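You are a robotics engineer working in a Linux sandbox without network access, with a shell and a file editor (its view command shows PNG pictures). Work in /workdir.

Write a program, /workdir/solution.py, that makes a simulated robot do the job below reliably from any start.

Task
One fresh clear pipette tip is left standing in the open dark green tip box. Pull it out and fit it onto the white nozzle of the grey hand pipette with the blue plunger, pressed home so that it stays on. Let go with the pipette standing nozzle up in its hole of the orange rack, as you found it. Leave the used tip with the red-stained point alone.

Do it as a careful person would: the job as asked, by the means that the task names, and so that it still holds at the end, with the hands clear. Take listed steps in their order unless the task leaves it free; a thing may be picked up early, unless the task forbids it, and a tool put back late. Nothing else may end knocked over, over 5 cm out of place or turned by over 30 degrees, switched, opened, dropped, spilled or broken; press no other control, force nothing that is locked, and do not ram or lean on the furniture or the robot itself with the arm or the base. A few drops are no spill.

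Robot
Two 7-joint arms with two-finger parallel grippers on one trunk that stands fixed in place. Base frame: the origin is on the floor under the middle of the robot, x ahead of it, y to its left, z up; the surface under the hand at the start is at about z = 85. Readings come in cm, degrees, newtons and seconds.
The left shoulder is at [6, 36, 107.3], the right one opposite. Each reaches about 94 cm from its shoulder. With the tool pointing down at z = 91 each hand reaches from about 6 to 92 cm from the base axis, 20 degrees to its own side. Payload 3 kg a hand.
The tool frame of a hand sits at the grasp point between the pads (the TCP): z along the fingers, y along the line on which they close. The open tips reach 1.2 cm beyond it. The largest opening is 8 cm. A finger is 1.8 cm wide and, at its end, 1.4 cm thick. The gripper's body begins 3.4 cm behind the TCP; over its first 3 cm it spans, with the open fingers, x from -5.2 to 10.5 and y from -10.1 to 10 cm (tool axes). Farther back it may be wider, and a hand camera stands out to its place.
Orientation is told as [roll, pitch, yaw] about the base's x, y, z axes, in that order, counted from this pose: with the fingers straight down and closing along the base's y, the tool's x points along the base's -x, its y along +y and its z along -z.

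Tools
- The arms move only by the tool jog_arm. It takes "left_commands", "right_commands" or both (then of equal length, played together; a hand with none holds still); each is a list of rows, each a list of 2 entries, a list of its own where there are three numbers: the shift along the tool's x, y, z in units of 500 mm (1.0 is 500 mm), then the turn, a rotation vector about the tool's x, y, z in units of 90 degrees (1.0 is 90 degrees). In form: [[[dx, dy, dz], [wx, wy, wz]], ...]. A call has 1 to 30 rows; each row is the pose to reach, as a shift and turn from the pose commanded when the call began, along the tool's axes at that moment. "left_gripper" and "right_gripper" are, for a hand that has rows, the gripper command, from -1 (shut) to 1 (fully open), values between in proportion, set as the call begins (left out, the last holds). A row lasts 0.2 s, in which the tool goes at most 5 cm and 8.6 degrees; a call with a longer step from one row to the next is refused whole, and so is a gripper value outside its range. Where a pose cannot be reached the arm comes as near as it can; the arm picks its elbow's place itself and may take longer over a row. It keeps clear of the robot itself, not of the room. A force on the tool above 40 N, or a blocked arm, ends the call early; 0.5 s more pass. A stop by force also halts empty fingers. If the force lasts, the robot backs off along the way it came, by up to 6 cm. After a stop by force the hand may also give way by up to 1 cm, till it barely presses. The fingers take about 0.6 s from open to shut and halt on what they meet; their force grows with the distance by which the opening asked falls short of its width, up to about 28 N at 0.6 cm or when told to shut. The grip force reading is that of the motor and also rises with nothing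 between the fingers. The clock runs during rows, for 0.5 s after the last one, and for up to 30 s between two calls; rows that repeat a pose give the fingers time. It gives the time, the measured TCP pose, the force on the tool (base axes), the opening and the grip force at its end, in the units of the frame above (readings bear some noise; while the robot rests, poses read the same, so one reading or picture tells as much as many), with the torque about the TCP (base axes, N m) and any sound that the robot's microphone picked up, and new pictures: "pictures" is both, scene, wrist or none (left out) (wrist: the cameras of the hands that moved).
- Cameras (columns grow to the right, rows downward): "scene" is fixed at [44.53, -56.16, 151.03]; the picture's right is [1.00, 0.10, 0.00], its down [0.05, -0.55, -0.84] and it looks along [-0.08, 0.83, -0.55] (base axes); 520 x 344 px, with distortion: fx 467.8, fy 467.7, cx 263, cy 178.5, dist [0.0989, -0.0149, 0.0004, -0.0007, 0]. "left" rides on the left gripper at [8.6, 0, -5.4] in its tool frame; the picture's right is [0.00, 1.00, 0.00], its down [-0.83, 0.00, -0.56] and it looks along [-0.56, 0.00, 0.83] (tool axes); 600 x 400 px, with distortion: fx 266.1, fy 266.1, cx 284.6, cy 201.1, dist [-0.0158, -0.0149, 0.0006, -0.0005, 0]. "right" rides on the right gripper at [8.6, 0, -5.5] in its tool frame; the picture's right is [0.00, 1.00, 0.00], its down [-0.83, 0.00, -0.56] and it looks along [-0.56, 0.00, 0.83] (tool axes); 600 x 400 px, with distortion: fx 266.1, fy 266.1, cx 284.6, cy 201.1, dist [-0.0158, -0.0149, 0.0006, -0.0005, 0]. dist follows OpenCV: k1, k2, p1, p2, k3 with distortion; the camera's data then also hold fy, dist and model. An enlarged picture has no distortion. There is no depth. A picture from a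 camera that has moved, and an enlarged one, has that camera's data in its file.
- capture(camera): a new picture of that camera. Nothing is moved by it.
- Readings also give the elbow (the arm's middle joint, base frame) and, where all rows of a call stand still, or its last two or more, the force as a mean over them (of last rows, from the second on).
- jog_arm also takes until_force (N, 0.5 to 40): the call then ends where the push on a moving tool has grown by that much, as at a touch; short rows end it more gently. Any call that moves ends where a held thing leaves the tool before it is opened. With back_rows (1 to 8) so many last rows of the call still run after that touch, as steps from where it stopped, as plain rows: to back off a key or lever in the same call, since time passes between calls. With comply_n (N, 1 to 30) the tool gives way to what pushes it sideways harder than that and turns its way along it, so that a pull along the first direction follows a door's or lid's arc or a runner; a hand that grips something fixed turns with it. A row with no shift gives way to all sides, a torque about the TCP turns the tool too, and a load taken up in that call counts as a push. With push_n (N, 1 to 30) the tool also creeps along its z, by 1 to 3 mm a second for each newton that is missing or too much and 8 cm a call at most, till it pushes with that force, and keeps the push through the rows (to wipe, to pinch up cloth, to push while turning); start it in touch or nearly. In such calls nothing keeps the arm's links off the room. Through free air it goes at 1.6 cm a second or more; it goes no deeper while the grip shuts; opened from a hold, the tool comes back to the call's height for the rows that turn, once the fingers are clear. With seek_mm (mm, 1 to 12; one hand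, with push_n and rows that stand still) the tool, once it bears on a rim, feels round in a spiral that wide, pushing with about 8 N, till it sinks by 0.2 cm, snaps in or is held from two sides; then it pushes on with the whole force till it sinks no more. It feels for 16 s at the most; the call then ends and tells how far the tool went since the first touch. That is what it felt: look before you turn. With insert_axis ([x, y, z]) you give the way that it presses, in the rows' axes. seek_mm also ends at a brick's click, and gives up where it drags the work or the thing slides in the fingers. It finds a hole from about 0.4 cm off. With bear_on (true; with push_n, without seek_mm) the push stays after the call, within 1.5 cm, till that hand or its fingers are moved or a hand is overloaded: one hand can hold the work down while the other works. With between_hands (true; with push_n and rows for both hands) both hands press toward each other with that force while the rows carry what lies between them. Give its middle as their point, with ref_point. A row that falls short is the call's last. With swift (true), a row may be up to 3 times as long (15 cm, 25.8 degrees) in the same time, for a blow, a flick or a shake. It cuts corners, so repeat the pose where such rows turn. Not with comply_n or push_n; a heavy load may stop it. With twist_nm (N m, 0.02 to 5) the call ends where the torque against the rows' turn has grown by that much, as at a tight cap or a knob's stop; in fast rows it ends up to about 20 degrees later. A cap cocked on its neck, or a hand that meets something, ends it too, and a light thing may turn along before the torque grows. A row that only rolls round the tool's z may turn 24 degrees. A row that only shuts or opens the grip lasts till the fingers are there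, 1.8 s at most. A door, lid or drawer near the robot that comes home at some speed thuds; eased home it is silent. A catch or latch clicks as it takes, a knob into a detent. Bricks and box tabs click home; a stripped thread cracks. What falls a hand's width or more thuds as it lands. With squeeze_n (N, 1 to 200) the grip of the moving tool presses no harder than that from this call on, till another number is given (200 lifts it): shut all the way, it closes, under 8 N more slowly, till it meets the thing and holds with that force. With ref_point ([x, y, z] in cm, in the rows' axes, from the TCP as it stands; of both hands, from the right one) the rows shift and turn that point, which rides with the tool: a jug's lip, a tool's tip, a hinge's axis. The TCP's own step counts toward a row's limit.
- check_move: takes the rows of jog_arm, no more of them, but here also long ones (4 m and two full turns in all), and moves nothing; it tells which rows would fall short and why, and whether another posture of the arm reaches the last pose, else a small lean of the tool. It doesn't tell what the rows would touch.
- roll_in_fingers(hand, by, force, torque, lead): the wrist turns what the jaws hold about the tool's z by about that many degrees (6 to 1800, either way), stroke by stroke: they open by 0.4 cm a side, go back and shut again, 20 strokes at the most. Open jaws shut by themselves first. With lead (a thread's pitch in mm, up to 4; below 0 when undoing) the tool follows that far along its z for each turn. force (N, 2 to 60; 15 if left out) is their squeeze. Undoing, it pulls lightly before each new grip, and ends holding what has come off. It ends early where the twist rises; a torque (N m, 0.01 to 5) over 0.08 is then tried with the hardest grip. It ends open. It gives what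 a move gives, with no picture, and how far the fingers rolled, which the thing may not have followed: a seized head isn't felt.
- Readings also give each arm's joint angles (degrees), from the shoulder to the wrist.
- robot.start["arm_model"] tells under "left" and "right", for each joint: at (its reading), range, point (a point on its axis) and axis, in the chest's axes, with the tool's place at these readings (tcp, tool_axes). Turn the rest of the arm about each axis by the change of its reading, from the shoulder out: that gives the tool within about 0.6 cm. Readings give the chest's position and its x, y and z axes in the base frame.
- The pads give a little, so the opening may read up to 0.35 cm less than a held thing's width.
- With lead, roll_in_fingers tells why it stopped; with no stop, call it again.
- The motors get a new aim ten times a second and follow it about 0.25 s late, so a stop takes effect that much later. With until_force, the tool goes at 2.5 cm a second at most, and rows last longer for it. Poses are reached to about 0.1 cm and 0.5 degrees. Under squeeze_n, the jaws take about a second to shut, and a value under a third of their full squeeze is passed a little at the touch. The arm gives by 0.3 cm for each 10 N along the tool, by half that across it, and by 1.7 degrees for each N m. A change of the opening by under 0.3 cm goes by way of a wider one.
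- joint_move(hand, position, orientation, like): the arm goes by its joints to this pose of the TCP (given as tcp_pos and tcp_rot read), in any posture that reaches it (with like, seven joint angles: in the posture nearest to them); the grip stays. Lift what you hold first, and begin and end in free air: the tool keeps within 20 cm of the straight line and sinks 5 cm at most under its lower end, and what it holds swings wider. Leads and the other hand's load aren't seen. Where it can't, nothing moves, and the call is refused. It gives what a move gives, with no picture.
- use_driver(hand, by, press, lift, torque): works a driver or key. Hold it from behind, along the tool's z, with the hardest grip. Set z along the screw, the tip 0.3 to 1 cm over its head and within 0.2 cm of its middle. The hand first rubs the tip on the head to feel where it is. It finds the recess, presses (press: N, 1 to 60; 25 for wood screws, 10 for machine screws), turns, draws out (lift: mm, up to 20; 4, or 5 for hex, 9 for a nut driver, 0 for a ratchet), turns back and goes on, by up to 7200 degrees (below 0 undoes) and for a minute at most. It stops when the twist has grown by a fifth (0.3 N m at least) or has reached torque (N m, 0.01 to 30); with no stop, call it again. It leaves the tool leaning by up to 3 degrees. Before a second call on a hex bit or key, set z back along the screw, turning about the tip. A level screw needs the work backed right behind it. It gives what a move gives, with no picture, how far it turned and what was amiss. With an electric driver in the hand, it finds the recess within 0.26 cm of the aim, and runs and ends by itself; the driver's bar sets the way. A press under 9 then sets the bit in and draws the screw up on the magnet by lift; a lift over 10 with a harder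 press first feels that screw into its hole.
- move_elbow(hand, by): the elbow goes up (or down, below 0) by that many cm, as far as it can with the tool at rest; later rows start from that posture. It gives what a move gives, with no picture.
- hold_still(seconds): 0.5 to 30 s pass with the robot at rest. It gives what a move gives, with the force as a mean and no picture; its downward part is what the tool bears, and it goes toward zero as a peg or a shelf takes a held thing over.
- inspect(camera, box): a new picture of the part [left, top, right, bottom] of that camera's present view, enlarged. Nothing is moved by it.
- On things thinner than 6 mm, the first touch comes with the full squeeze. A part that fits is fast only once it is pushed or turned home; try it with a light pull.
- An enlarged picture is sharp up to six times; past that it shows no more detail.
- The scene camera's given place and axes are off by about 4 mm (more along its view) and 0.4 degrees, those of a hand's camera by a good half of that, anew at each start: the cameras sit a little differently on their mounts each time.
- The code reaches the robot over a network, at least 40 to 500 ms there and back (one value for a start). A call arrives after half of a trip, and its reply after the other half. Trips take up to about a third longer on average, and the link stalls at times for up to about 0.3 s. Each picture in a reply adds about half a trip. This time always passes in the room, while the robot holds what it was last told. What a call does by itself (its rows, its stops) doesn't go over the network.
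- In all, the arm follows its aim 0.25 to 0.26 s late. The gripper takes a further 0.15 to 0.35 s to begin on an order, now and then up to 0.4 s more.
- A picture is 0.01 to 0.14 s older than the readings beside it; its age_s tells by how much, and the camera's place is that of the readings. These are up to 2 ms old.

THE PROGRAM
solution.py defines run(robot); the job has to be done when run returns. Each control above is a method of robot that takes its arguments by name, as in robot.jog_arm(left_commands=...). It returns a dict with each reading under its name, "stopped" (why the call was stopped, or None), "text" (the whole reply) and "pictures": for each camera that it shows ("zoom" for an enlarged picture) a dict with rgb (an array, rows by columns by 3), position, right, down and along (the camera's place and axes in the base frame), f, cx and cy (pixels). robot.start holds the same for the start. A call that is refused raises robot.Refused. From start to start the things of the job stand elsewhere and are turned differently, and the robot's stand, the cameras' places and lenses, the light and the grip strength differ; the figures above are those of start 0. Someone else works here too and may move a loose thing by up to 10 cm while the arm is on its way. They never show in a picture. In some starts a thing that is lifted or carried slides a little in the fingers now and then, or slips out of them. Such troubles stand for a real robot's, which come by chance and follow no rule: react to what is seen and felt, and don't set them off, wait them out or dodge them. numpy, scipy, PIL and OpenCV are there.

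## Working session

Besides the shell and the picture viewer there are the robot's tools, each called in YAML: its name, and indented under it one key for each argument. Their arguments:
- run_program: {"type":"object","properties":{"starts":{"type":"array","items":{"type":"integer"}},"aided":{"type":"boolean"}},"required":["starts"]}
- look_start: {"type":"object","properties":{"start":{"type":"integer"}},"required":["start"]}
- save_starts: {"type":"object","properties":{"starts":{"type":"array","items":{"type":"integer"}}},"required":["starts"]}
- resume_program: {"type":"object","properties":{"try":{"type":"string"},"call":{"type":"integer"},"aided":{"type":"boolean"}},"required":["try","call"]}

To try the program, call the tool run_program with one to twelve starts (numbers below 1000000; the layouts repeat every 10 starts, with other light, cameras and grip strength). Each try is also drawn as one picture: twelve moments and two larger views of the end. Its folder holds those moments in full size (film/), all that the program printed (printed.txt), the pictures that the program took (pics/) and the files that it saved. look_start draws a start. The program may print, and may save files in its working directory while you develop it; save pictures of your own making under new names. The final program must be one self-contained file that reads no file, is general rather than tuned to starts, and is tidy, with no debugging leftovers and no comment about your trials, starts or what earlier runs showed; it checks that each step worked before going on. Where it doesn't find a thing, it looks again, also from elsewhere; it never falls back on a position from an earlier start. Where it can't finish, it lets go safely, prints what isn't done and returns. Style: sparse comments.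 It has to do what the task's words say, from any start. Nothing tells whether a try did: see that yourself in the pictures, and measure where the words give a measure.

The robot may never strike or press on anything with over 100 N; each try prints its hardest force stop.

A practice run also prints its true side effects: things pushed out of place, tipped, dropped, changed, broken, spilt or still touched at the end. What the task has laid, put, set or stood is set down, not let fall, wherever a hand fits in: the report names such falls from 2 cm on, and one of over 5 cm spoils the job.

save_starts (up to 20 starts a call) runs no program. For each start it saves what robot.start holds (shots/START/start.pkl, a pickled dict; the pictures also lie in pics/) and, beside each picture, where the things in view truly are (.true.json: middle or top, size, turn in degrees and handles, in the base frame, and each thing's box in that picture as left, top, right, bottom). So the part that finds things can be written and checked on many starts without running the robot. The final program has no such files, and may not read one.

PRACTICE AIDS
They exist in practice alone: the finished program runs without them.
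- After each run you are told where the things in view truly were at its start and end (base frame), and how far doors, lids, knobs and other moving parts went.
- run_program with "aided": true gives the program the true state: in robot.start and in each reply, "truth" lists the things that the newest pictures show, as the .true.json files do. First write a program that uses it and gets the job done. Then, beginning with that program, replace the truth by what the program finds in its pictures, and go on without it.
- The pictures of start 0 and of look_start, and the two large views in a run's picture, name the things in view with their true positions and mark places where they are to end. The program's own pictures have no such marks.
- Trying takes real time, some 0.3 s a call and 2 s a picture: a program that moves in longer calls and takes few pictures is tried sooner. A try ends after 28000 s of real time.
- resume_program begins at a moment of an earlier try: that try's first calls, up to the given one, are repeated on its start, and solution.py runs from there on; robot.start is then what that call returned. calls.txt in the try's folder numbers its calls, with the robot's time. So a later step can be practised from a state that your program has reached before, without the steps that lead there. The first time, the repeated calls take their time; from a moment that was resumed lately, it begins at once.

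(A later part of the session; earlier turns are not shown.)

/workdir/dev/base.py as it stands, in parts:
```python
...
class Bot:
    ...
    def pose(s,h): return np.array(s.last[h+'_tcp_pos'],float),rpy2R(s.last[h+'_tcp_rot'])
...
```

View /workdir/dev/t.png

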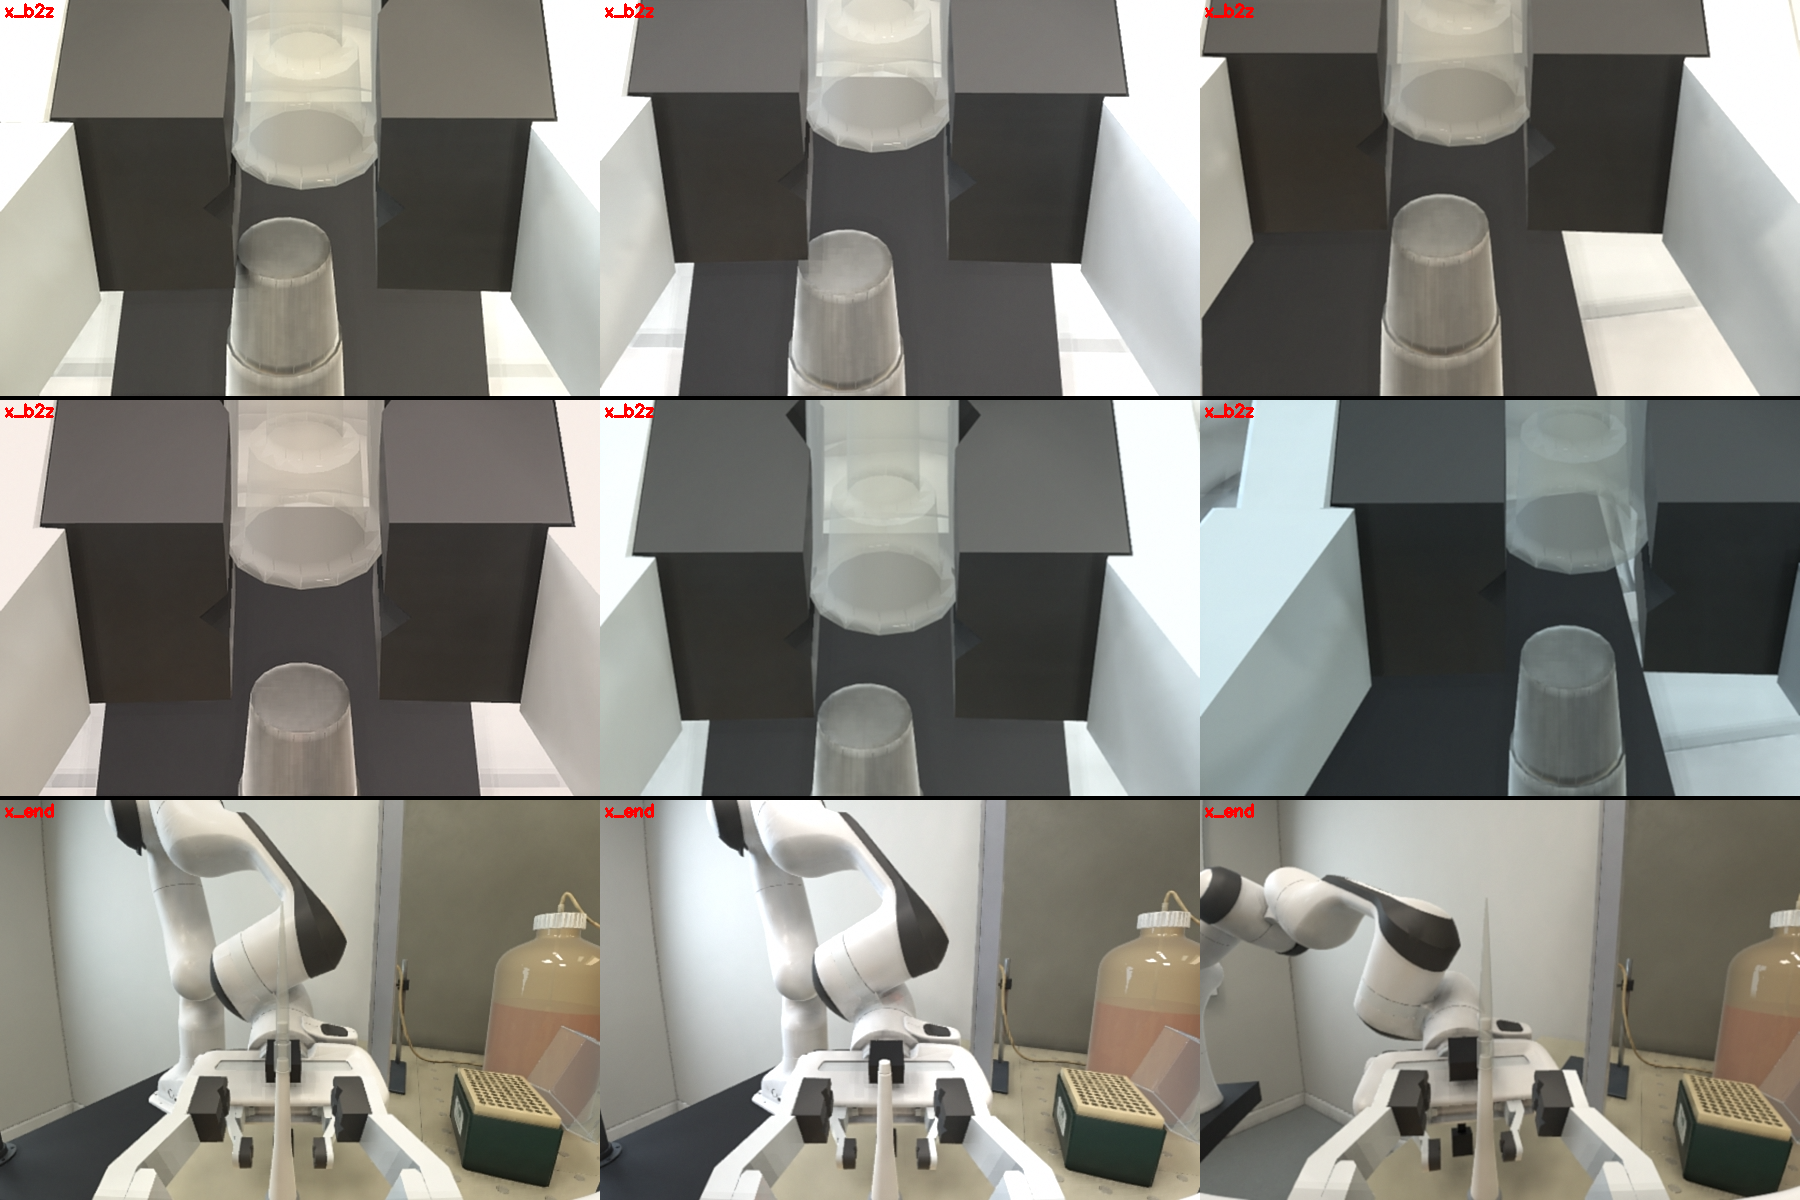

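View /workdir/runs/010_start1/film.png

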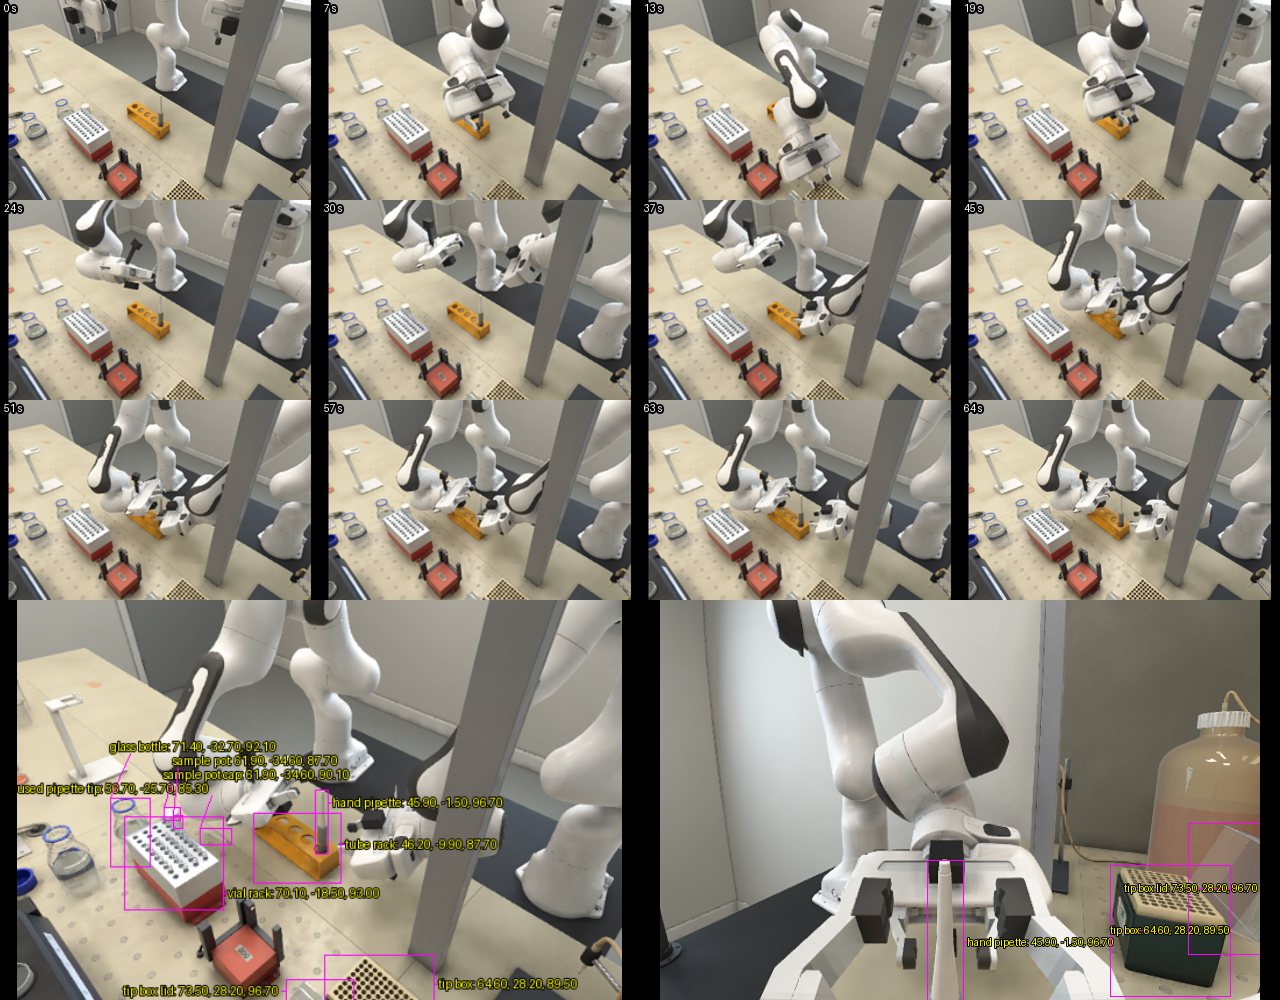

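```bash
cd /workdir; mkdir -p src; cat > src/p1_geometry.py <<'EOF'
"""Pull the fresh tip out of the tip box and press it onto the pipette in the orange rack.

One hand takes the tip by its collar and turns it over. The other holds the pipette just
off its plunger while the tip is pressed on. Lengths are in cm, angles in degrees.
"""
import warnings
from collections import namedtuple

import cv2
import numpy as np
from scipy import ndimage
from scipy.optimize import least_squares
from scipy.spatial import cKDTree
from scipy.spatial.transform import Rotation

Pose = namedtuple("Pose", "place axes")
UP = np.array([0.0, 0.0, 1.0])
FINGERS_DOWN = np.diag([-1.0, 1.0, -1.0])
rng = np.random.default_rng(0)


class Trouble(Exception):
    """A step did not work."""


def norm(v):
    return np.linalg.norm(v, axis=-1)


def unit(v):
    return v / norm(v)[..., None]


def flat(v):
    return v * np.array([1.0, 1.0, 0.0])


def heading(azimuth):
    a = np.radians(azimuth)
    return np.stack([np.cos(a), np.sin(a), 0 * a], -1)


def azimuth_of(v):
    return np.degrees(np.arctan2(v[..., 1], v[..., 0]))


def tool_axes(azimuth, dip, camera):
    """Fingers along the azimuth, dipping below level; camera is 1 on top and -1 underneath."""
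    ahead, d = heading(azimuth), np.radians(dip)[..., None]
    z = ahead * np.cos(d) - UP * np.sin(d)
    x = (ahead * np.sin(d) + UP * np.cos(d)) * camera
    return np.stack([x, np.cross(z, x), z], -1)


def maximise(score, guess, spread, rounds=12, count=300):
    """Cross-entropy search; score rates a whole array of trials."""
    best, scale = np.array(guess, float), np.diag(np.square(spread))
    trials = rng.multivariate_normal(best, scale, 5 * count)
    for _ in range(rounds):
        trials[0] = best
        rates = score(trials)
        elite = trials[np.argsort(-rates)[:count // 10]]
        best = elite[0]
        trials = rng.multivariate_normal(best, (elite - best).T @ (elite - best) / len(elite), count)
    return best, rates.max()


class View:
    """A picture with its camera."""

    def __init__(self, picture, correction=0.0):
        self.rgb = np.asarray(picture["rgb"], np.float32)
        self.place = np.array(picture["position"], float) + correction
        self.axes = np.array([picture[key] for key in ("right", "down", "along")], float)
        self.focal = np.array([picture["f"], picture.get("fy", picture["f"])], float)
        self.middle = np.array([picture["cx"], picture["cy"]], float)
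        self.dist = np.array(picture.get("dist", np.zeros(5)), float)
        self.matrix = np.block([[np.diag(self.focal), self.middle[:, None]], [UP]])
        self.size = np.array(self.rgb.shape[1::-1])

    def depth(self, points):
        return (points - self.place) @ self.axes[2]

    def project(self, points):
        local = (points - self.place) @ self.axes.T
        x, y = np.moveaxis(local[..., :2] / np.maximum(local[..., 2:], 0.01), -1, 0)
        k1, k2, p1, p2, k3 = self.dist
        r = np.minimum(x * x + y * y, 2.2)
        gain = 1 + r * (k1 + r * (k2 + r * k3)) + 2 * np.clip(p1 * y + p2 * x, -0.1, 0.1)
        return np.stack([x * gain + p2 * r, y * gain + p1 * r], -1) * self.focal + self.middle

    def shows(self, points, border=0):
        pixels = self.project(points)
        return ((pixels >= border) & (pixels <= self.size - 1 - border)).all(-1) & (self.depth(points) > 1)

    def rays(self, pixels):
        plain = cv2.undistortPoints(np.array(pixels, float).reshape(-1, 1, 2), self.matrix, self.dist)
        return np.c_[plain[:, 0], np.ones(len(plain))] @ self.axes

    def on_level(self, pixels, height):
        rays = self.rays(pixels)
        return self.place + rays * (height - self.place[2]) / np.minimum(rays[:, 2:], -1e-3)

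    def colours(self, points):
        pixels = self.project(points).astype(np.float32)
        found = cv2.remap(self.rgb, pixels.reshape(len(pixels), -1, 2), None, cv2.INTER_LINEAR,
                          borderMode=cv2.BORDER_REPLICATE)
        return found.reshape(points.shape)


EOF
cat > dev/load.py <<'EOF'
import glob,pickle,time,sys
exec(''.join(open(f).read() for f in sorted(glob.glob('/workdir/src/p*.py'))))
def rpy2R(r): return Rotation.from_euler('xyz',r,degrees=True).as_matrix()@FINGERS_DOWN
def oldlog(run):
    return {n:(p,r,t) for n,p,r,t in pickle.load(open(f'/workdir/runs/{run}/log.pkl','rb'))}
def lay(s):
    if s%10 not in (2,5,8): return np.eye(3),np.zeros(3)
    return Rotation.from_euler('z',-45,degrees=True).as_matrix(),np.array([35.4,7.06,0])
def bench(s,X): M,o=lay(s); return (X-o)@M
def world(s,X): M,o=lay(s); return np.array(X,float)@M.T+o
def bgr(v): return np.ascontiguousarray(v.rgb[:,:,::-1]).clip(0,255).astype(np.uint8)
def dots(im,uv,c=(0,0,255),r=1):
    for u in np.reshape(uv,(-1,2)):
        if abs(u).max()<5000: cv2.circle(im,(int(round(u[0]*16)),int(round(u[1]*16))),int(r*16),c,-1,cv2.LINE_AA,4)
    return im
def tile(ims,cols,name='/workdir/dev/t.png',size=None):
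    H=max(i.shape[0] for i in ims); W=max(i.shape[1] for i in ims); o=[]
    for i in ims:
        c=np.zeros((H,W,3),np.uint8); c[:i.shape[0],:i.shape[1]]=i; o.append(cv2.resize(c,size,interpolation=cv2.INTER_AREA) if size else c)
    while len(o)%cols: o.append(o[0]*0)
    cv2.imwrite(name,np.vstack([np.hstack(o[i:i+cols]) for i in range(0,len(o),cols)]))
np.set_printoptions(precision=2,suppress=True,linewidth=180)
EOF
cat > dev/t_pad0.py <<'EOF'
exec(open('/workdir/dev/load.py').read())
st=pickle.load(open('/workdir/shots/2/start.pkl','rb')); print([k for k in st]); print(st['arm_model']['right']); print({k:v for k,v in st['pictures']['right'].items() if k!='rgb'})
for s in range(20):
    st=pickle.load(open(f'/workdir/shots/{s}/start.pkl','rb')); print(s,st['chest position'],st['left_tcp_pos'],st['right_tcp_pos'],st['right_tcp_rot'])
ims=[]
for s in(0,5,7):
    st=pickle.load(open(f'/workdir/shots/{s}/start.pkl','rb'))
    for h in('left','right'):
        v=View(st['pictures'][h]); p=np.array(st[h+'_tcp_pos']); R=rpy2R(st[h+'_tcp_rot'])
        X=np.array([[x,sg*y,z] for sg in(1,-1) for x,y,z in[(.9,5,-1.1),(.9,5,1.2),(-.9,5,-1.1)]])
        ims.append(dots(bgr(v),v.project(p+X@R.T),r=1.5))
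tile(ims,2)
EOF
python dev/t_pad0.py
```

```text
['stopped', 'text', 't', 'left_tcp_pos', 'left_tcp_rot', 'left_force', 'left_ft_torque', 'left_gripper_width', 'left_finger_force', 'left_joint angles', 'left_elbow', 'right_tcp_pos', 'right_tcp_rot', 'right_force', 'right_ft_torque', 'right_gripper_width', 'right_finger_force', 'right_joint angles', 'right_elbow', 'chest position', 'chest axes', 'pictures', 'arm_model']
{'at': [4.35, -21.95, -2.11, 111.42, -0.8, 90.53, 2.39], 'range': [[-164.0, 164.0], [-99.0, 99.0], [-164.0, 164.0], [6.0, 174.0], [-164.0, 164.0], [-33.0, 179.0], [-209.0, 119.0]], 'point': [[6.0, -36.0, 0.0], [6.0, -36.0, 0.0], [-5.78, -36.9, 29.31], [1.87, -36.62, 32.39], [40.16, -35.13, 40.99], [40.16, -35.13, 40.99], [48.95, -34.77, 30.29]], 'axis': [[0.0, 0.0, 1.0], [-0.0759, 0.9971, 0.0], [-0.3727, -0.0284, 0.9275], [-0.0419, 0.999, 0.0137], [0.9991, 0.0418, 0.0091], [-0.0418, 0.9991, -0.0001], [-0.0002, -0.0002, -1.0]], 'slides': [False, False, False, False, False, False, False], 'tcp': [48.95, -34.77, 20.29], 'tool_axes': [[-1.0, -0.0001, 0.0002], [-0.0001, 1.0, -0.0002], [-0.0002, -0.0002, -1.0]]}
{'position': array([ 40.27, -34.68, 133.13]), 'right': array([-0.,  1.,  0.]), 'down': array([ 0.83, -0.  ,  0.56]), 'along': array([ 0.56,  0.  , -0.83]), 'f': 266.1, 'cx': 284.6, 'cy': 201.1, 'fy': 266.1, 'dist': array([-0.02, -0.01,  0.  , -0.  ,  0.  ]), 'model': 'radial', 'age_s': 0.095}
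0 [0.0, 0.01, 107.29] [40.14, 27.24, 124.56] [50.64, -8.99, 127.97] [0.0, 0.0, 0.0]
1 [0.01, -0.0, 107.29] [37.06, 17.69, 129.09] [60.13, -18.93, 128.38] [0.0, 0.0, 0.0]
2 [-0.0, -0.0, 107.29] [55.46, 8.14, 129.57] [48.95, -34.76, 127.59] [0.0, 0.0, 0.0]
3 [-0.01, -0.0, 107.32] [41.57, 25.03, 122.37] [59.92, -18.79, 126.94] [0.0, 0.0, 0.0]
4 [0.0, 0.01, 107.3] [35.59, 20.42, 120.8] [60.39, -20.78, 120.95] [0.0, 0.0, 0.0]
5 [0.01, -0.01, 107.29] [48.08, 6.55, 130.03] [50.41, -37.69, 127.31] [0.0, 0.0, 0.0]
6 [-0.0, 0.0, 107.32] [37.28, 17.24, 122.87] [51.18, -14.32, 126.59] [0.0, 0.0, -0.1]
7 [0.01, 0.01, 107.3] [37.18, 17.41, 124.44] [57.28, -13.52, 126.98] [0.0, 0.0, 0.0]
8 [0.01, 0.01, 107.3] [48.51, 0.94, 130.09] [43.7, -33.41, 125.13] [0.0, 0.0, 0.0]
9 [0.01, 0.01, 107.3] [41.09, 25.78, 129.87] [48.81, -16.83, 122.66] [0.0, 0.0, 0.0]
10 [0.02, -0.0, 107.29] [37.32, 17.1, 121.24] [52.5, -16.27, 122.85] [0.0, 0.0, 0.0]
11 [-0.01, 0.01, 107.31] [39.74, 27.83, 124.93] [60.99, -13.53, 123.41] [0.0, 0.0, 0.0]
12 [0.01, 0.0, 107.29] [57.52, 1.84, 120.62] [41.72, -34.81, 124.29] [0.0, 0.0, 0.0]
13 [-0.01, 0.0, 107.31] [41.35, 25.36, 128.82] [49.69, -19.29, 120.89] [0.0, 0.0, 0.0]
14 [-0.01, 0.02, 107.31] [39.48, 28.19, 122.95] [47.69, -8.94, 126.79] [0.0, 0.0, 0.0]
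15 [-0.02, -0.02, 107.3] [60.09, 11.2, 120.36] [51.43, -46.62, 129.76] [0.0, 0.0, 0.0]
16 [0.02, -0.0, 107.3] [35.83, 20.04, 126.42] [45.85, -15.82, 127.95] [0.0, 0.0, 0.0]
17 [-0.01, 0.0, 107.31] [36.26, 19.3, 127.65] [65.05, -22.54, 121.57] [0.0, 0.0, 0.0]
18 [0.01, -0.0, 107.3] [56.37, 0.96, 122.96] [40.51, -38.35, 123.97] [0.0, 0.0, 0.0]
19 [-0.01, 0.01, 107.3] [35.54, 20.55, 125.07] [46.96, -12.23, 129.26] [0.0, 0.0, 0.0]
```

View /workdir/dev/t.png

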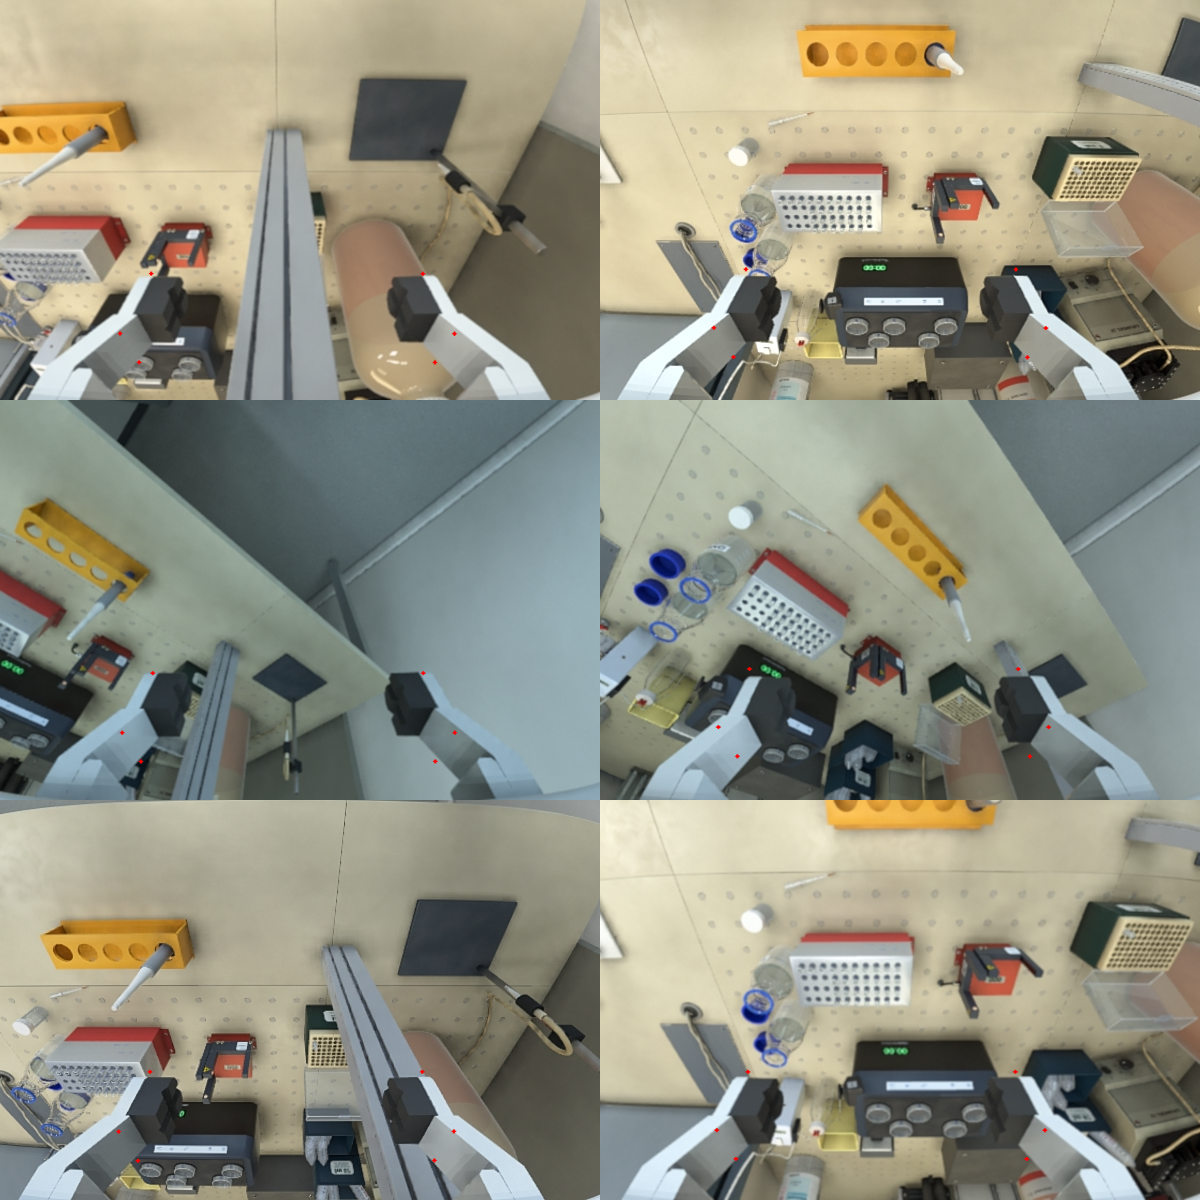

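```bash
cd /workdir; cat > dev/t_pad1.py <<'EOF'
exec(open('/workdir/dev/load.py').read())
def pts(m,w):
    # m: xtop, yrear, yfront, zrear, y2
    t=np.linspace(0,1,8)[:,None]
    a=np.array([m[0],w/2+m[1],m[3]+.15])*(1-t)+t*np.array([m[0],w/2+m[2],.7])
    b=np.array([m[0]-.2,w/2+m[4],m[3]])*(1-t)+t*np.array([-.6,w/2+m[4],m[3]])
    X=np.vstack([a,b]); X=np.vstack([X,X*[1,-1,1]]); n=np.sign(X*[0,1,0]); return X,n
def sc(v,p,R,X,n,off,ds):
    s=0
    for d in ds:
        c=v.colours(p+(X+d*n-off[:,None])@R.T)-v.colours(p+(X-d*n-off[:,None])@R.T); s=s+c.mean((1,2))
    return s
cams=[]
for s in range(20):
    st=pickle.load(open(f'/workdir/shots/{s}/start.pkl','rb'))
    for h in('left','right'): cams.append((View(st['pictures'][h]),np.array(st[h+'_tcp_pos']),rpy2R(st[h+'_tcp_rot']),st[h+'_gripper_width']))
m=np.array([.9,5,5,-.6,5])-[0,4,4,0,4]
for it in range(5):
    O=np.array([maximise(lambda o:sc(v,p,R,*pts(m,w),o,(.04,.1,.25)),[0,0,0],[.25]*3)[0] for v,p,R,w in cams])
    O=np.array([maximise(lambda o:sc(v,p,R,*pts(m,w),o,(.04,)),o0,[.03]*3)[0] for (v,p,R,w),o0 in zip(cams,O)])
    print(m.round(3).tolist(),O.mean(0),O.std(0),abs(O).max(0))
    mu=O.mean(0); m[0]-=mu[0]; m[3]-=mu[2]; O-=mu*[1,0,1]
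    f=lambda T:np.array([sum(sc(v,p,R,*pts([m[0],t[0],t[1],m[3],t[2]],w),o[None],(.04,))[0] for (v,p,R,w),o in zip(cams,O)) for t in T])
    m[[1,2,4]]=maximise(f,m[[1,2,4]],[.05]*3,rounds=6,count=40)[0]
print([c[3] for c in cams])
for s in (0,1,2,3,4,5,6,7,8,9,12,15):
    L=oldlog(f'009_start{s}'); pic,r,_=L['v0']; v=View(pic); p=np.array(r['right_tcp_pos']); R=rpy2R(r['right_tcp_rot']); w=r['right_gripper_width']
    o=maximise(lambda o:sc(v,p,R,*pts(m,w),o,(.04,)),O[2*s+1],[.1]*3)[0]
    print(s,w,O[2*s+1],o-O[2*s+1],(v.place-p)@R)
EOF
python dev/t_pad1.py
```

```text
[0.9, 1.0, 1.0, -0.6, 1.0] [ 0.14 -0.02 -0.26] [0.24 0.16 0.23] [0.66 0.46 0.65]
[0.762, 1.004, 1.002, -0.339, 0.997] [ 0.   -0.02  0.  ] [0.24 0.16 0.23] [0.54 0.46 0.69]
[0.76, 1.006, 1.003, -0.341, 0.993] [ 0.   -0.02  0.  ] [0.24 0.16 0.23] [0.54 0.46 0.69]
[0.758, 1.008, 1.002, -0.344, 0.992] [ 0.   -0.02  0.  ] [0.24 0.16 0.23] [0.55 0.46 0.69]
[0.757, 1.009, 1.004, -0.345, 0.989] [ 0.   -0.02  0.  ] [0.24 0.16 0.23] [0.54 0.46 0.69]
[8.0, 8.0, 7.99, 7.99, 8.02, 8.01, 8.02, 8.0, 7.99, 7.98, 7.97, 8.02, 7.98, 8.01, 8.01, 8.02, 7.98, 8.01, 8.0, 7.97, 8.01, 8.02, 8.03, 8.01, 8.01, 8.0, 8.0, 8.01, 7.99, 7.99, 7.98, 8.01, 7.99, 8.01, 7.99, 8.02, 8.0, 7.97, 7.96, 7.99]
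0 0.35 [0.08 0.03 0.01] [ 0.57  0.1  -0.67] [ 8.41  0.07 -5.48]
1 0.26 [-0.07  0.03  0.05] [ 0.48 -0.15 -0.53] [ 8.59  0.17 -5.54]
2 0.32 [-0.35  0.06 -0.03] [ 0.33 -0.02 -0.61] [ 8.67  0.11 -5.5 ]
3 0.34 [-0.43  0.05  0.4 ] [ 0.33 -0.12 -0.49] [ 8.69  0.01 -5.56]
4 0.36 [0.29 0.22 0.04] [ 0.21  0.03 -0.56] [ 8.6  -0.14 -5.51]
5 0.21 [ 0.09 -0.46  0.08] [ 0.44 -0.06 -0.65] [ 8.46  0.1  -5.48]
6 0.34 [-0.55 -0.15  0.01] [ 0.41 -0.08 -0.59] [ 8.69  0.08 -5.49]
7 0.22 [-0.06 -0.07  0.1 ] [ 0.63  0.01 -0.74] [ 8.51  0.14 -5.49]
8 0.35 [-0.32 -0.15  0.69] [ 0.39  0.02 -0.56] [ 8.48  0.12 -5.52]
9 0.39 [-0.21  0.04  0.19] [ 0.4   0.05 -0.66] [ 8.53 -0.12 -5.47]
12 0.39 [-0.17 -0.17 -0.  ] [ 0.45 -0.04 -0.11] [ 8.65  0.07 -5.53]
15 0.35 [-0.14  0.17  0.08] [ 0.43 -0.01 -0.62] [ 8.66  0.01 -5.53]
```

```bash
cd /workdir; cat > dev/t_st.py <<'EOF'
exec(open('/workdir/dev/load.py').read())
def stereo(views, masks):
    """Points of the scene, from a middle view and views shifted sideways from it."""
    first, size = views[0], tuple(views[0].size)
    layers = []
    for view, mask in zip(views, masks):
        light = cv2.GaussianBlur(np.sqrt(view.rgb + 4), (0, 0), 0.7)
        detail = np.tanh(2 * (light - cv2.GaussianBlur(light, (0, 0), 1.6)))
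        layers.append(cv2.undistort(np.dstack([detail, ~mask]).astype(np.float32), view.matrix, view.dist))
    nearness = np.linspace(1 / 160, 1 / 15, 150)
    costs = []
    for w in nearness:
        errors = []
        for view, layer in zip(views[1:], layers[1:]):
            plane = view.axes @ (first.axes.T + w * np.outer(first.place - view.place, UP))
            moved = cv2.warpPerspective(layer, view.matrix @ plane @ np.linalg.inv(first.matrix), size, flags=cv2.INTER_LINEAR | cv2.WARP_INVERSE_MAP)
            errors.append(cv2.blur(cv2.transform(cv2.absdiff(moved, layers[0]), np.ones((1, 4))), (5, 5)))
        costs.append((sum(errors) - np.max(errors, 0)) / (len(errors) - 1))
    costs = np.array(costs)
    level = costs.argmin(0).clip(1, len(nearness) - 2)
    before, best, after = (np.take_along_axis(costs, level[None] + k, 0)[0] for k in (-1, 0, 1))
    rival = np.where(abs(np.arange(len(nearness))[:, None, None] - level) > 4, costs, 9).min(0)
    edge = abs(layers[0][..., :3]).sum(2)
    good = (best < 0.6 * rival) & (best < 0.5 * cv2.blur(edge, (5, 5))) & (edge > 0.3) & (layers[0][..., 3] > 0.99)
    shift = 0.5 * (before - after) / np.maximum(before + after - 2 * best, 1e-6)
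    rows, cols = np.nonzero(good)
    depth = 1 / np.interp((level + shift)[good], np.arange(len(nearness)), nearness)
    return first.place + (np.c_[cols, rows, np.ones(len(rows))] @ np.linalg.inv(first.matrix).T @ first.axes) * depth[:, None], good
ims=[]
for s in (0,5,7):
    L=oldlog(f'009_start{s}'); V=[View(L[f'v{k}'][0]) for k in (0,1,2,4,5)]
    m=np.zeros((400,600),bool); m[265:,165:400]=True
    t=time.time(); X,good=stereo(V,[m]*len(V)); print(time.time()-t,len(X))
    B=bench(s,X); B=B[np.argsort(B[:,2])]
    im=np.zeros((400,600,3),np.uint8); col=cv2.applyColorMap(((B[:,2]-82)/30*255).clip(0,255).astype(np.uint8)[:,None],cv2.COLORMAP_JET)[:,0]
    u=((B[:,1]+50)*5).astype(int); v=((B[:,0]-25)*5).astype(int); k=(u>=0)&(u<600)&(v>=0)&(v<400); im[v[k],u[k]]=col[k]
    a=bgr(V[0]); a[good]=cv2.applyColorMap(((X[:,2]-82)/30*255).clip(0,255).astype(np.uint8)[:,None],cv2.COLORMAP_JET)[:,0]
    ims+=[a,im]
tile(ims,2,size=(810,540))
EOF
python dev/t_st.py
```

```text
2.6807973384857178 53525
3.0239171981811523 48218
2.7213172912597656 52890
```

View /workdir/dev/t.png

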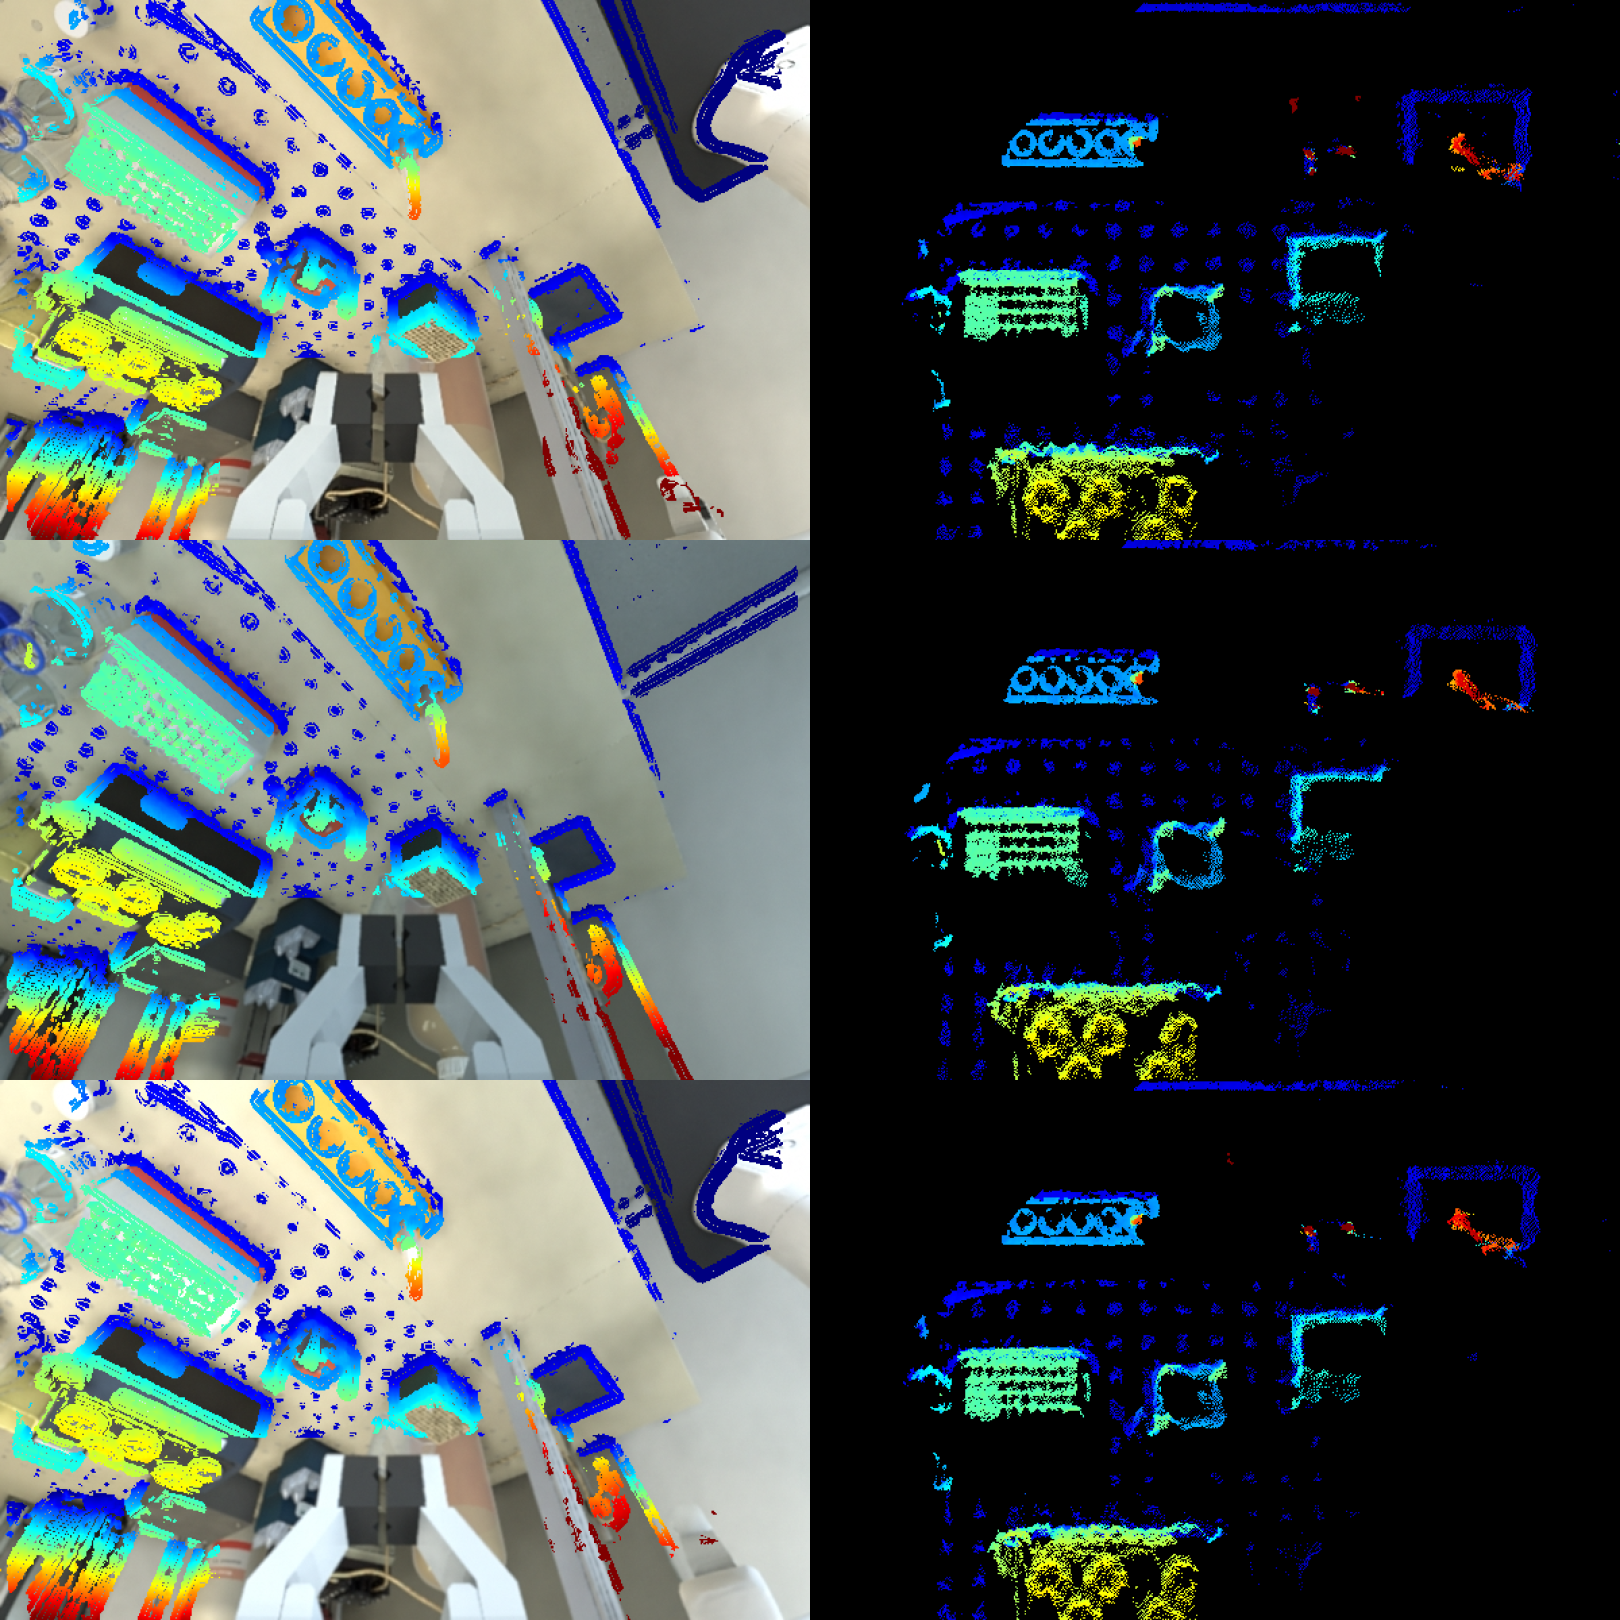

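```bash
cd /workdir; cat > src/p4_vision.py <<'EOF'
PITCH = 0.95
HOLES = PITCH * np.array([[i - 5.5, j - 3.5, 0] for i in range(12) for j in range(8)])
BOX = np.array([12.8, 9.2, 9.0])
COLLAR_HEIGHT, COLLAR_RADIUS, TIP_LENGTH = 1.6, 0.48, 8.8


def camera_correction(view, pose, opening):
    """Error of a hand camera's place, in tool axes, from where the dark pads meet the fingers."""
    side = opening / 2 + 1.0
    seam = np.vstack([np.linspace([0.76, side, -0.2], [0.76, side, 0.7], 8),
                      np.linspace([0.56, side, -0.34], [-0.6, side, -0.34], 8)])
    seam = np.vstack([seam, seam * [1, -1, 1]])
    outward = np.sign(seam * [0, 1, 0])

    def contrast(errors, widths):
        return sum(sign * view.colours(pose.place + (seam + sign * width * outward - errors[:, None]) @ pose.axes.T)
                   for width in widths for sign in (1, -1)).mean((1, 2))

    rough, _ = maximise(lambda errors: contrast(errors, (0.04, 0.1, 0.25)), np.zeros(3), [0.3] * 3)
    error, rate = maximise(lambda errors: contrast(errors, (0.04,)), rough, [0.03] * 3)
    return error if rate > 15 else np.zeros(3)


def deck_pose(place, turn):
    return Pose(np.array(place), Rotation.from_euler("z", turn).as_matrix())


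def fit_deck(view, guess):
    """Pose of the tip box's deck from its 12 by 8 holes, or None."""
    grey = cv2.GaussianBlur(view.rgb.mean(2), (0, 0), 0.8)
    hole = 0.7 * view.focal[0] / view.depth(guess)
    window = np.ones((int(0.8 * hole) * 2 + 1,) * 2, np.uint8)
    dark = grey < 0.72 * cv2.morphologyEx(grey, cv2.MORPH_CLOSE, window)
    _, _, stats, centres = cv2.connectedComponentsWithStats(dark.astype(np.uint8), connectivity=4)
    area = stats[:, 4] / hole ** 2
    centres = centres[(area > 0.08) & (area < 1.5) & (stats[:, 4] > 0.45 * stats[:, 2] * stats[:, 3])]
    if len(centres) < 60:
        return None
    spots = view.on_level(centres, guess[2])
    gaps, neighbours = cKDTree(spots).query(spots, [2, 3])
    pitch = np.median(gaps)
    regular = (abs(gaps / pitch - 1) < 0.15).all(1)
    steps = (spots[neighbours] - spots[:, None])[regular] @ [1, 1j, 0]
    centres, spots = centres[regular], spots[regular]
    if len(spots) < 60:
        return None

    def periodic(trials):
        cells = (spots @ [1, 1j, 0]) * np.exp(-1j * trials[:, :1]) / trials[:, 1:]
        return sum(abs(np.exp(2j * np.pi * part).mean(1)) for part in (cells.real, cells.imag))

    (turn, pitch), _ = maximise(periodic, [np.angle((steps ** 4).sum()) / 4, pitch], [0.03, 0.03], 4, 100)
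    tree, options = cKDTree(spots), []
    anchor = spots[tree.query(np.median(spots, 0))[1]]
    for angle in (turn, turn + np.pi / 2):
        grid = HOLES @ deck_pose(anchor, angle).axes.T * pitch / PITCH
        for middle in anchor - grid:
            miss, match = tree.query(middle + grid)
            options.append((miss < 0.3 * pitch, match, middle, angle))
    options.sort(key=lambda option: -option[0].sum())
    seen, match, middle, angle = options[0]
    if seen.sum() < max(60, options[1][0].sum() + 2):
        return None

    def misses(fit):
        deck = deck_pose(fit[:3], fit[3])
        return (view.project(deck.place + HOLES[seen] @ deck.axes.T) - centres[match[seen]]).ravel()

    fit = least_squares(misses, [*middle, angle], loss="soft_l1", f_scale=0.3).x
    return deck_pose(fit[:3], fit[3]) if abs(fit[2] - guess[2]) < 2.5 else None


def find_mouth(view, deck):
    """Top of the standing tip, whose milky collar lightens the holes that it covers; or None."""
    holes = deck.place + HOLES @ deck.axes.T
    probes = holes[:, None] + 0.2 * np.vstack([heading(np.arange(0, 360, 45.0)), np.zeros(3)])
    blue = view.colours(probes)[..., 2]
    empty = np.median(blue, 0)
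    plate = np.median(view.colours(holes + PITCH / 2 * deck.axes[:, :2].sum(1))[:, 2])
    light = np.clip((blue - empty) / (plate - empty.mean()), 0, 0.7).ravel()
    probes = probes.reshape(-1, 3)
    sight = view.place - probes
    sight = flat(sight) * COLLAR_HEIGHT / sight[:, 2:]
    apart = holes[:, None] - probes
    along = np.clip((apart * sight).sum(2) / (sight ** 2).sum(1), 0, 1)
    covered = norm(apart - along[..., None] * sight) < COLLAR_RADIUS
    rates = covered @ (light - 0.3)
    return holes[rates.argmax()] + COLLAR_HEIGHT * UP if rates.max() > 2 else None


def lid_sides(view, deck):
    """The long sides where the clear lid may stand; it is hinged opposite the label."""
    across = deck.axes[:, 1]
    facing = unit(view.place - deck.place) @ across
    if abs(facing) < 0.25:
        return (1, -1)
    side = np.sign(facing)
    wall = deck.place + side * across * BOX[1] / 2 - np.linspace(3.5, 6, 8)[:, None, None] * UP
    middle, rim = (np.median(view.colours(wall + np.outer(row, deck.axes[:, 0])))
                   for row in ([-2, -1, 0, 1, 2], [-5, -4.5, 4.5, 5]))
    return (-side,) if middle > 1.8 * rim else (side,)


EOF
cat > dev/t_deck.py <<'EOF'
exec(open('/workdir/dev/load.py').read())
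for s in (0,1,2,3,4,5,6,7,8,9,12,15):
    st=pickle.load(open(f'/workdir/shots/{s}/start.pkl','rb'))
    c=camera_correction(View(st['pictures']['right']),Pose(np.array(st['right_tcp_pos']),rpy2R(st['right_tcp_rot'])),8)
    L=oldlog(f'009_start{s}'); pic,r,_=L['box0']; o=''
    for cc in (0*c,c):
        v=View(pic,rpy2R(r['right_tcp_rot'])@cc); t=time.time()
        d=fit_deck(v,world(s,[63,27,94.6])); m=find_mouth(v,d)
        e=d.place-world(s,[64.6,28.2,94])
        o+=f'{v.axes@e} {bench(s,m)} '
    print(s,c,o,np.array(lid_sides(v,d))*(d.axes[:,1]@lay(s)[0][:,0]),round(time.time()-t,2))
EOF
python dev/t_deck.py
```

```text
0 [0.08 0.03 0.01] [-0.13  0.08  0.22] [62.45 23.04 95.49] [-0.1   0.01  0.18] [62.38 23.01 95.47]  [1.] 0.03
1 [-0.07  0.03  0.04] [ 0.08 -0.05  0.17] [62.2  23.1  95.44] [ 0.11 -0.02  0.24] [62.22 23.17 95.41]  [1.] 0.03
2 [-0.37  0.06 -0.02] [ 0.01 -0.26 -0.19] [61.99 22.74 95.57] [ 0.06  0.06 -0.01] [62.18 23.06 95.64]  [1.] 0.04
3 [-0.43  0.05  0.4 ] [-0.01 -0.06 -0.51] [61.95 22.69 95.94] [0.04 0.08 0.06] [62.25 23.08 95.61]  [1.] 0.04
4 [0.31 0.22 0.03] [-0.01  0.05  0.2 ] [62.36 23.09 95.48] [ 0.21 -0.22  0.05] [62.   23.01 95.41]  [1.] 0.04
5 [ 0.07 -0.46  0.09] [ 0.47 -0.12  0.29] [61.94 23.35 95.31] [ 0.01 -0.22  0.32] [62.26 23.02 95.21]  [1.] 0.04
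6 [-0.56 -0.15  0.01] [-0.02 -0.24 -0.15] [62.03 22.77 95.55] [-0.17  0.22  0.17] [62.51 23.07 95.62]  [1.] 0.04
7 [-0.08 -0.07  0.11] [0.29 0.03 0.03] [62.06 23.19 95.6 ] [0.22 0.04 0.16] [62.18 23.22 95.5 ]  [1.] 0.04
8 [-0.33 -0.15  0.69] [ 0.14 -0.07 -0.51] [61.85 22.77 95.94] [-0.01 -0.18  0.24] [62.24 22.99 95.3 ]  [1.] 0.04
9 [-0.19  0.04  0.17] [-0.01 -0.28 -0.09] [62.03 22.79 95.48] [ 0.03 -0.21  0.16] [62.15 22.97 95.34]  [1.] 0.03
12 [-0.17 -0.17 -0.  ] [ 0.14 -0.08 -0.02] [62.08 23.   95.55] [-0.03  0.06  0.08] [62.32 23.03 95.58]  [1.] 0.04
15 [-0.15  0.17  0.08] [-0.15  0.   -0.11] [62.31 22.82 95.68] [0.01 0.08 0.04] [62.28 23.05 95.62]  [1.] 0.03
```

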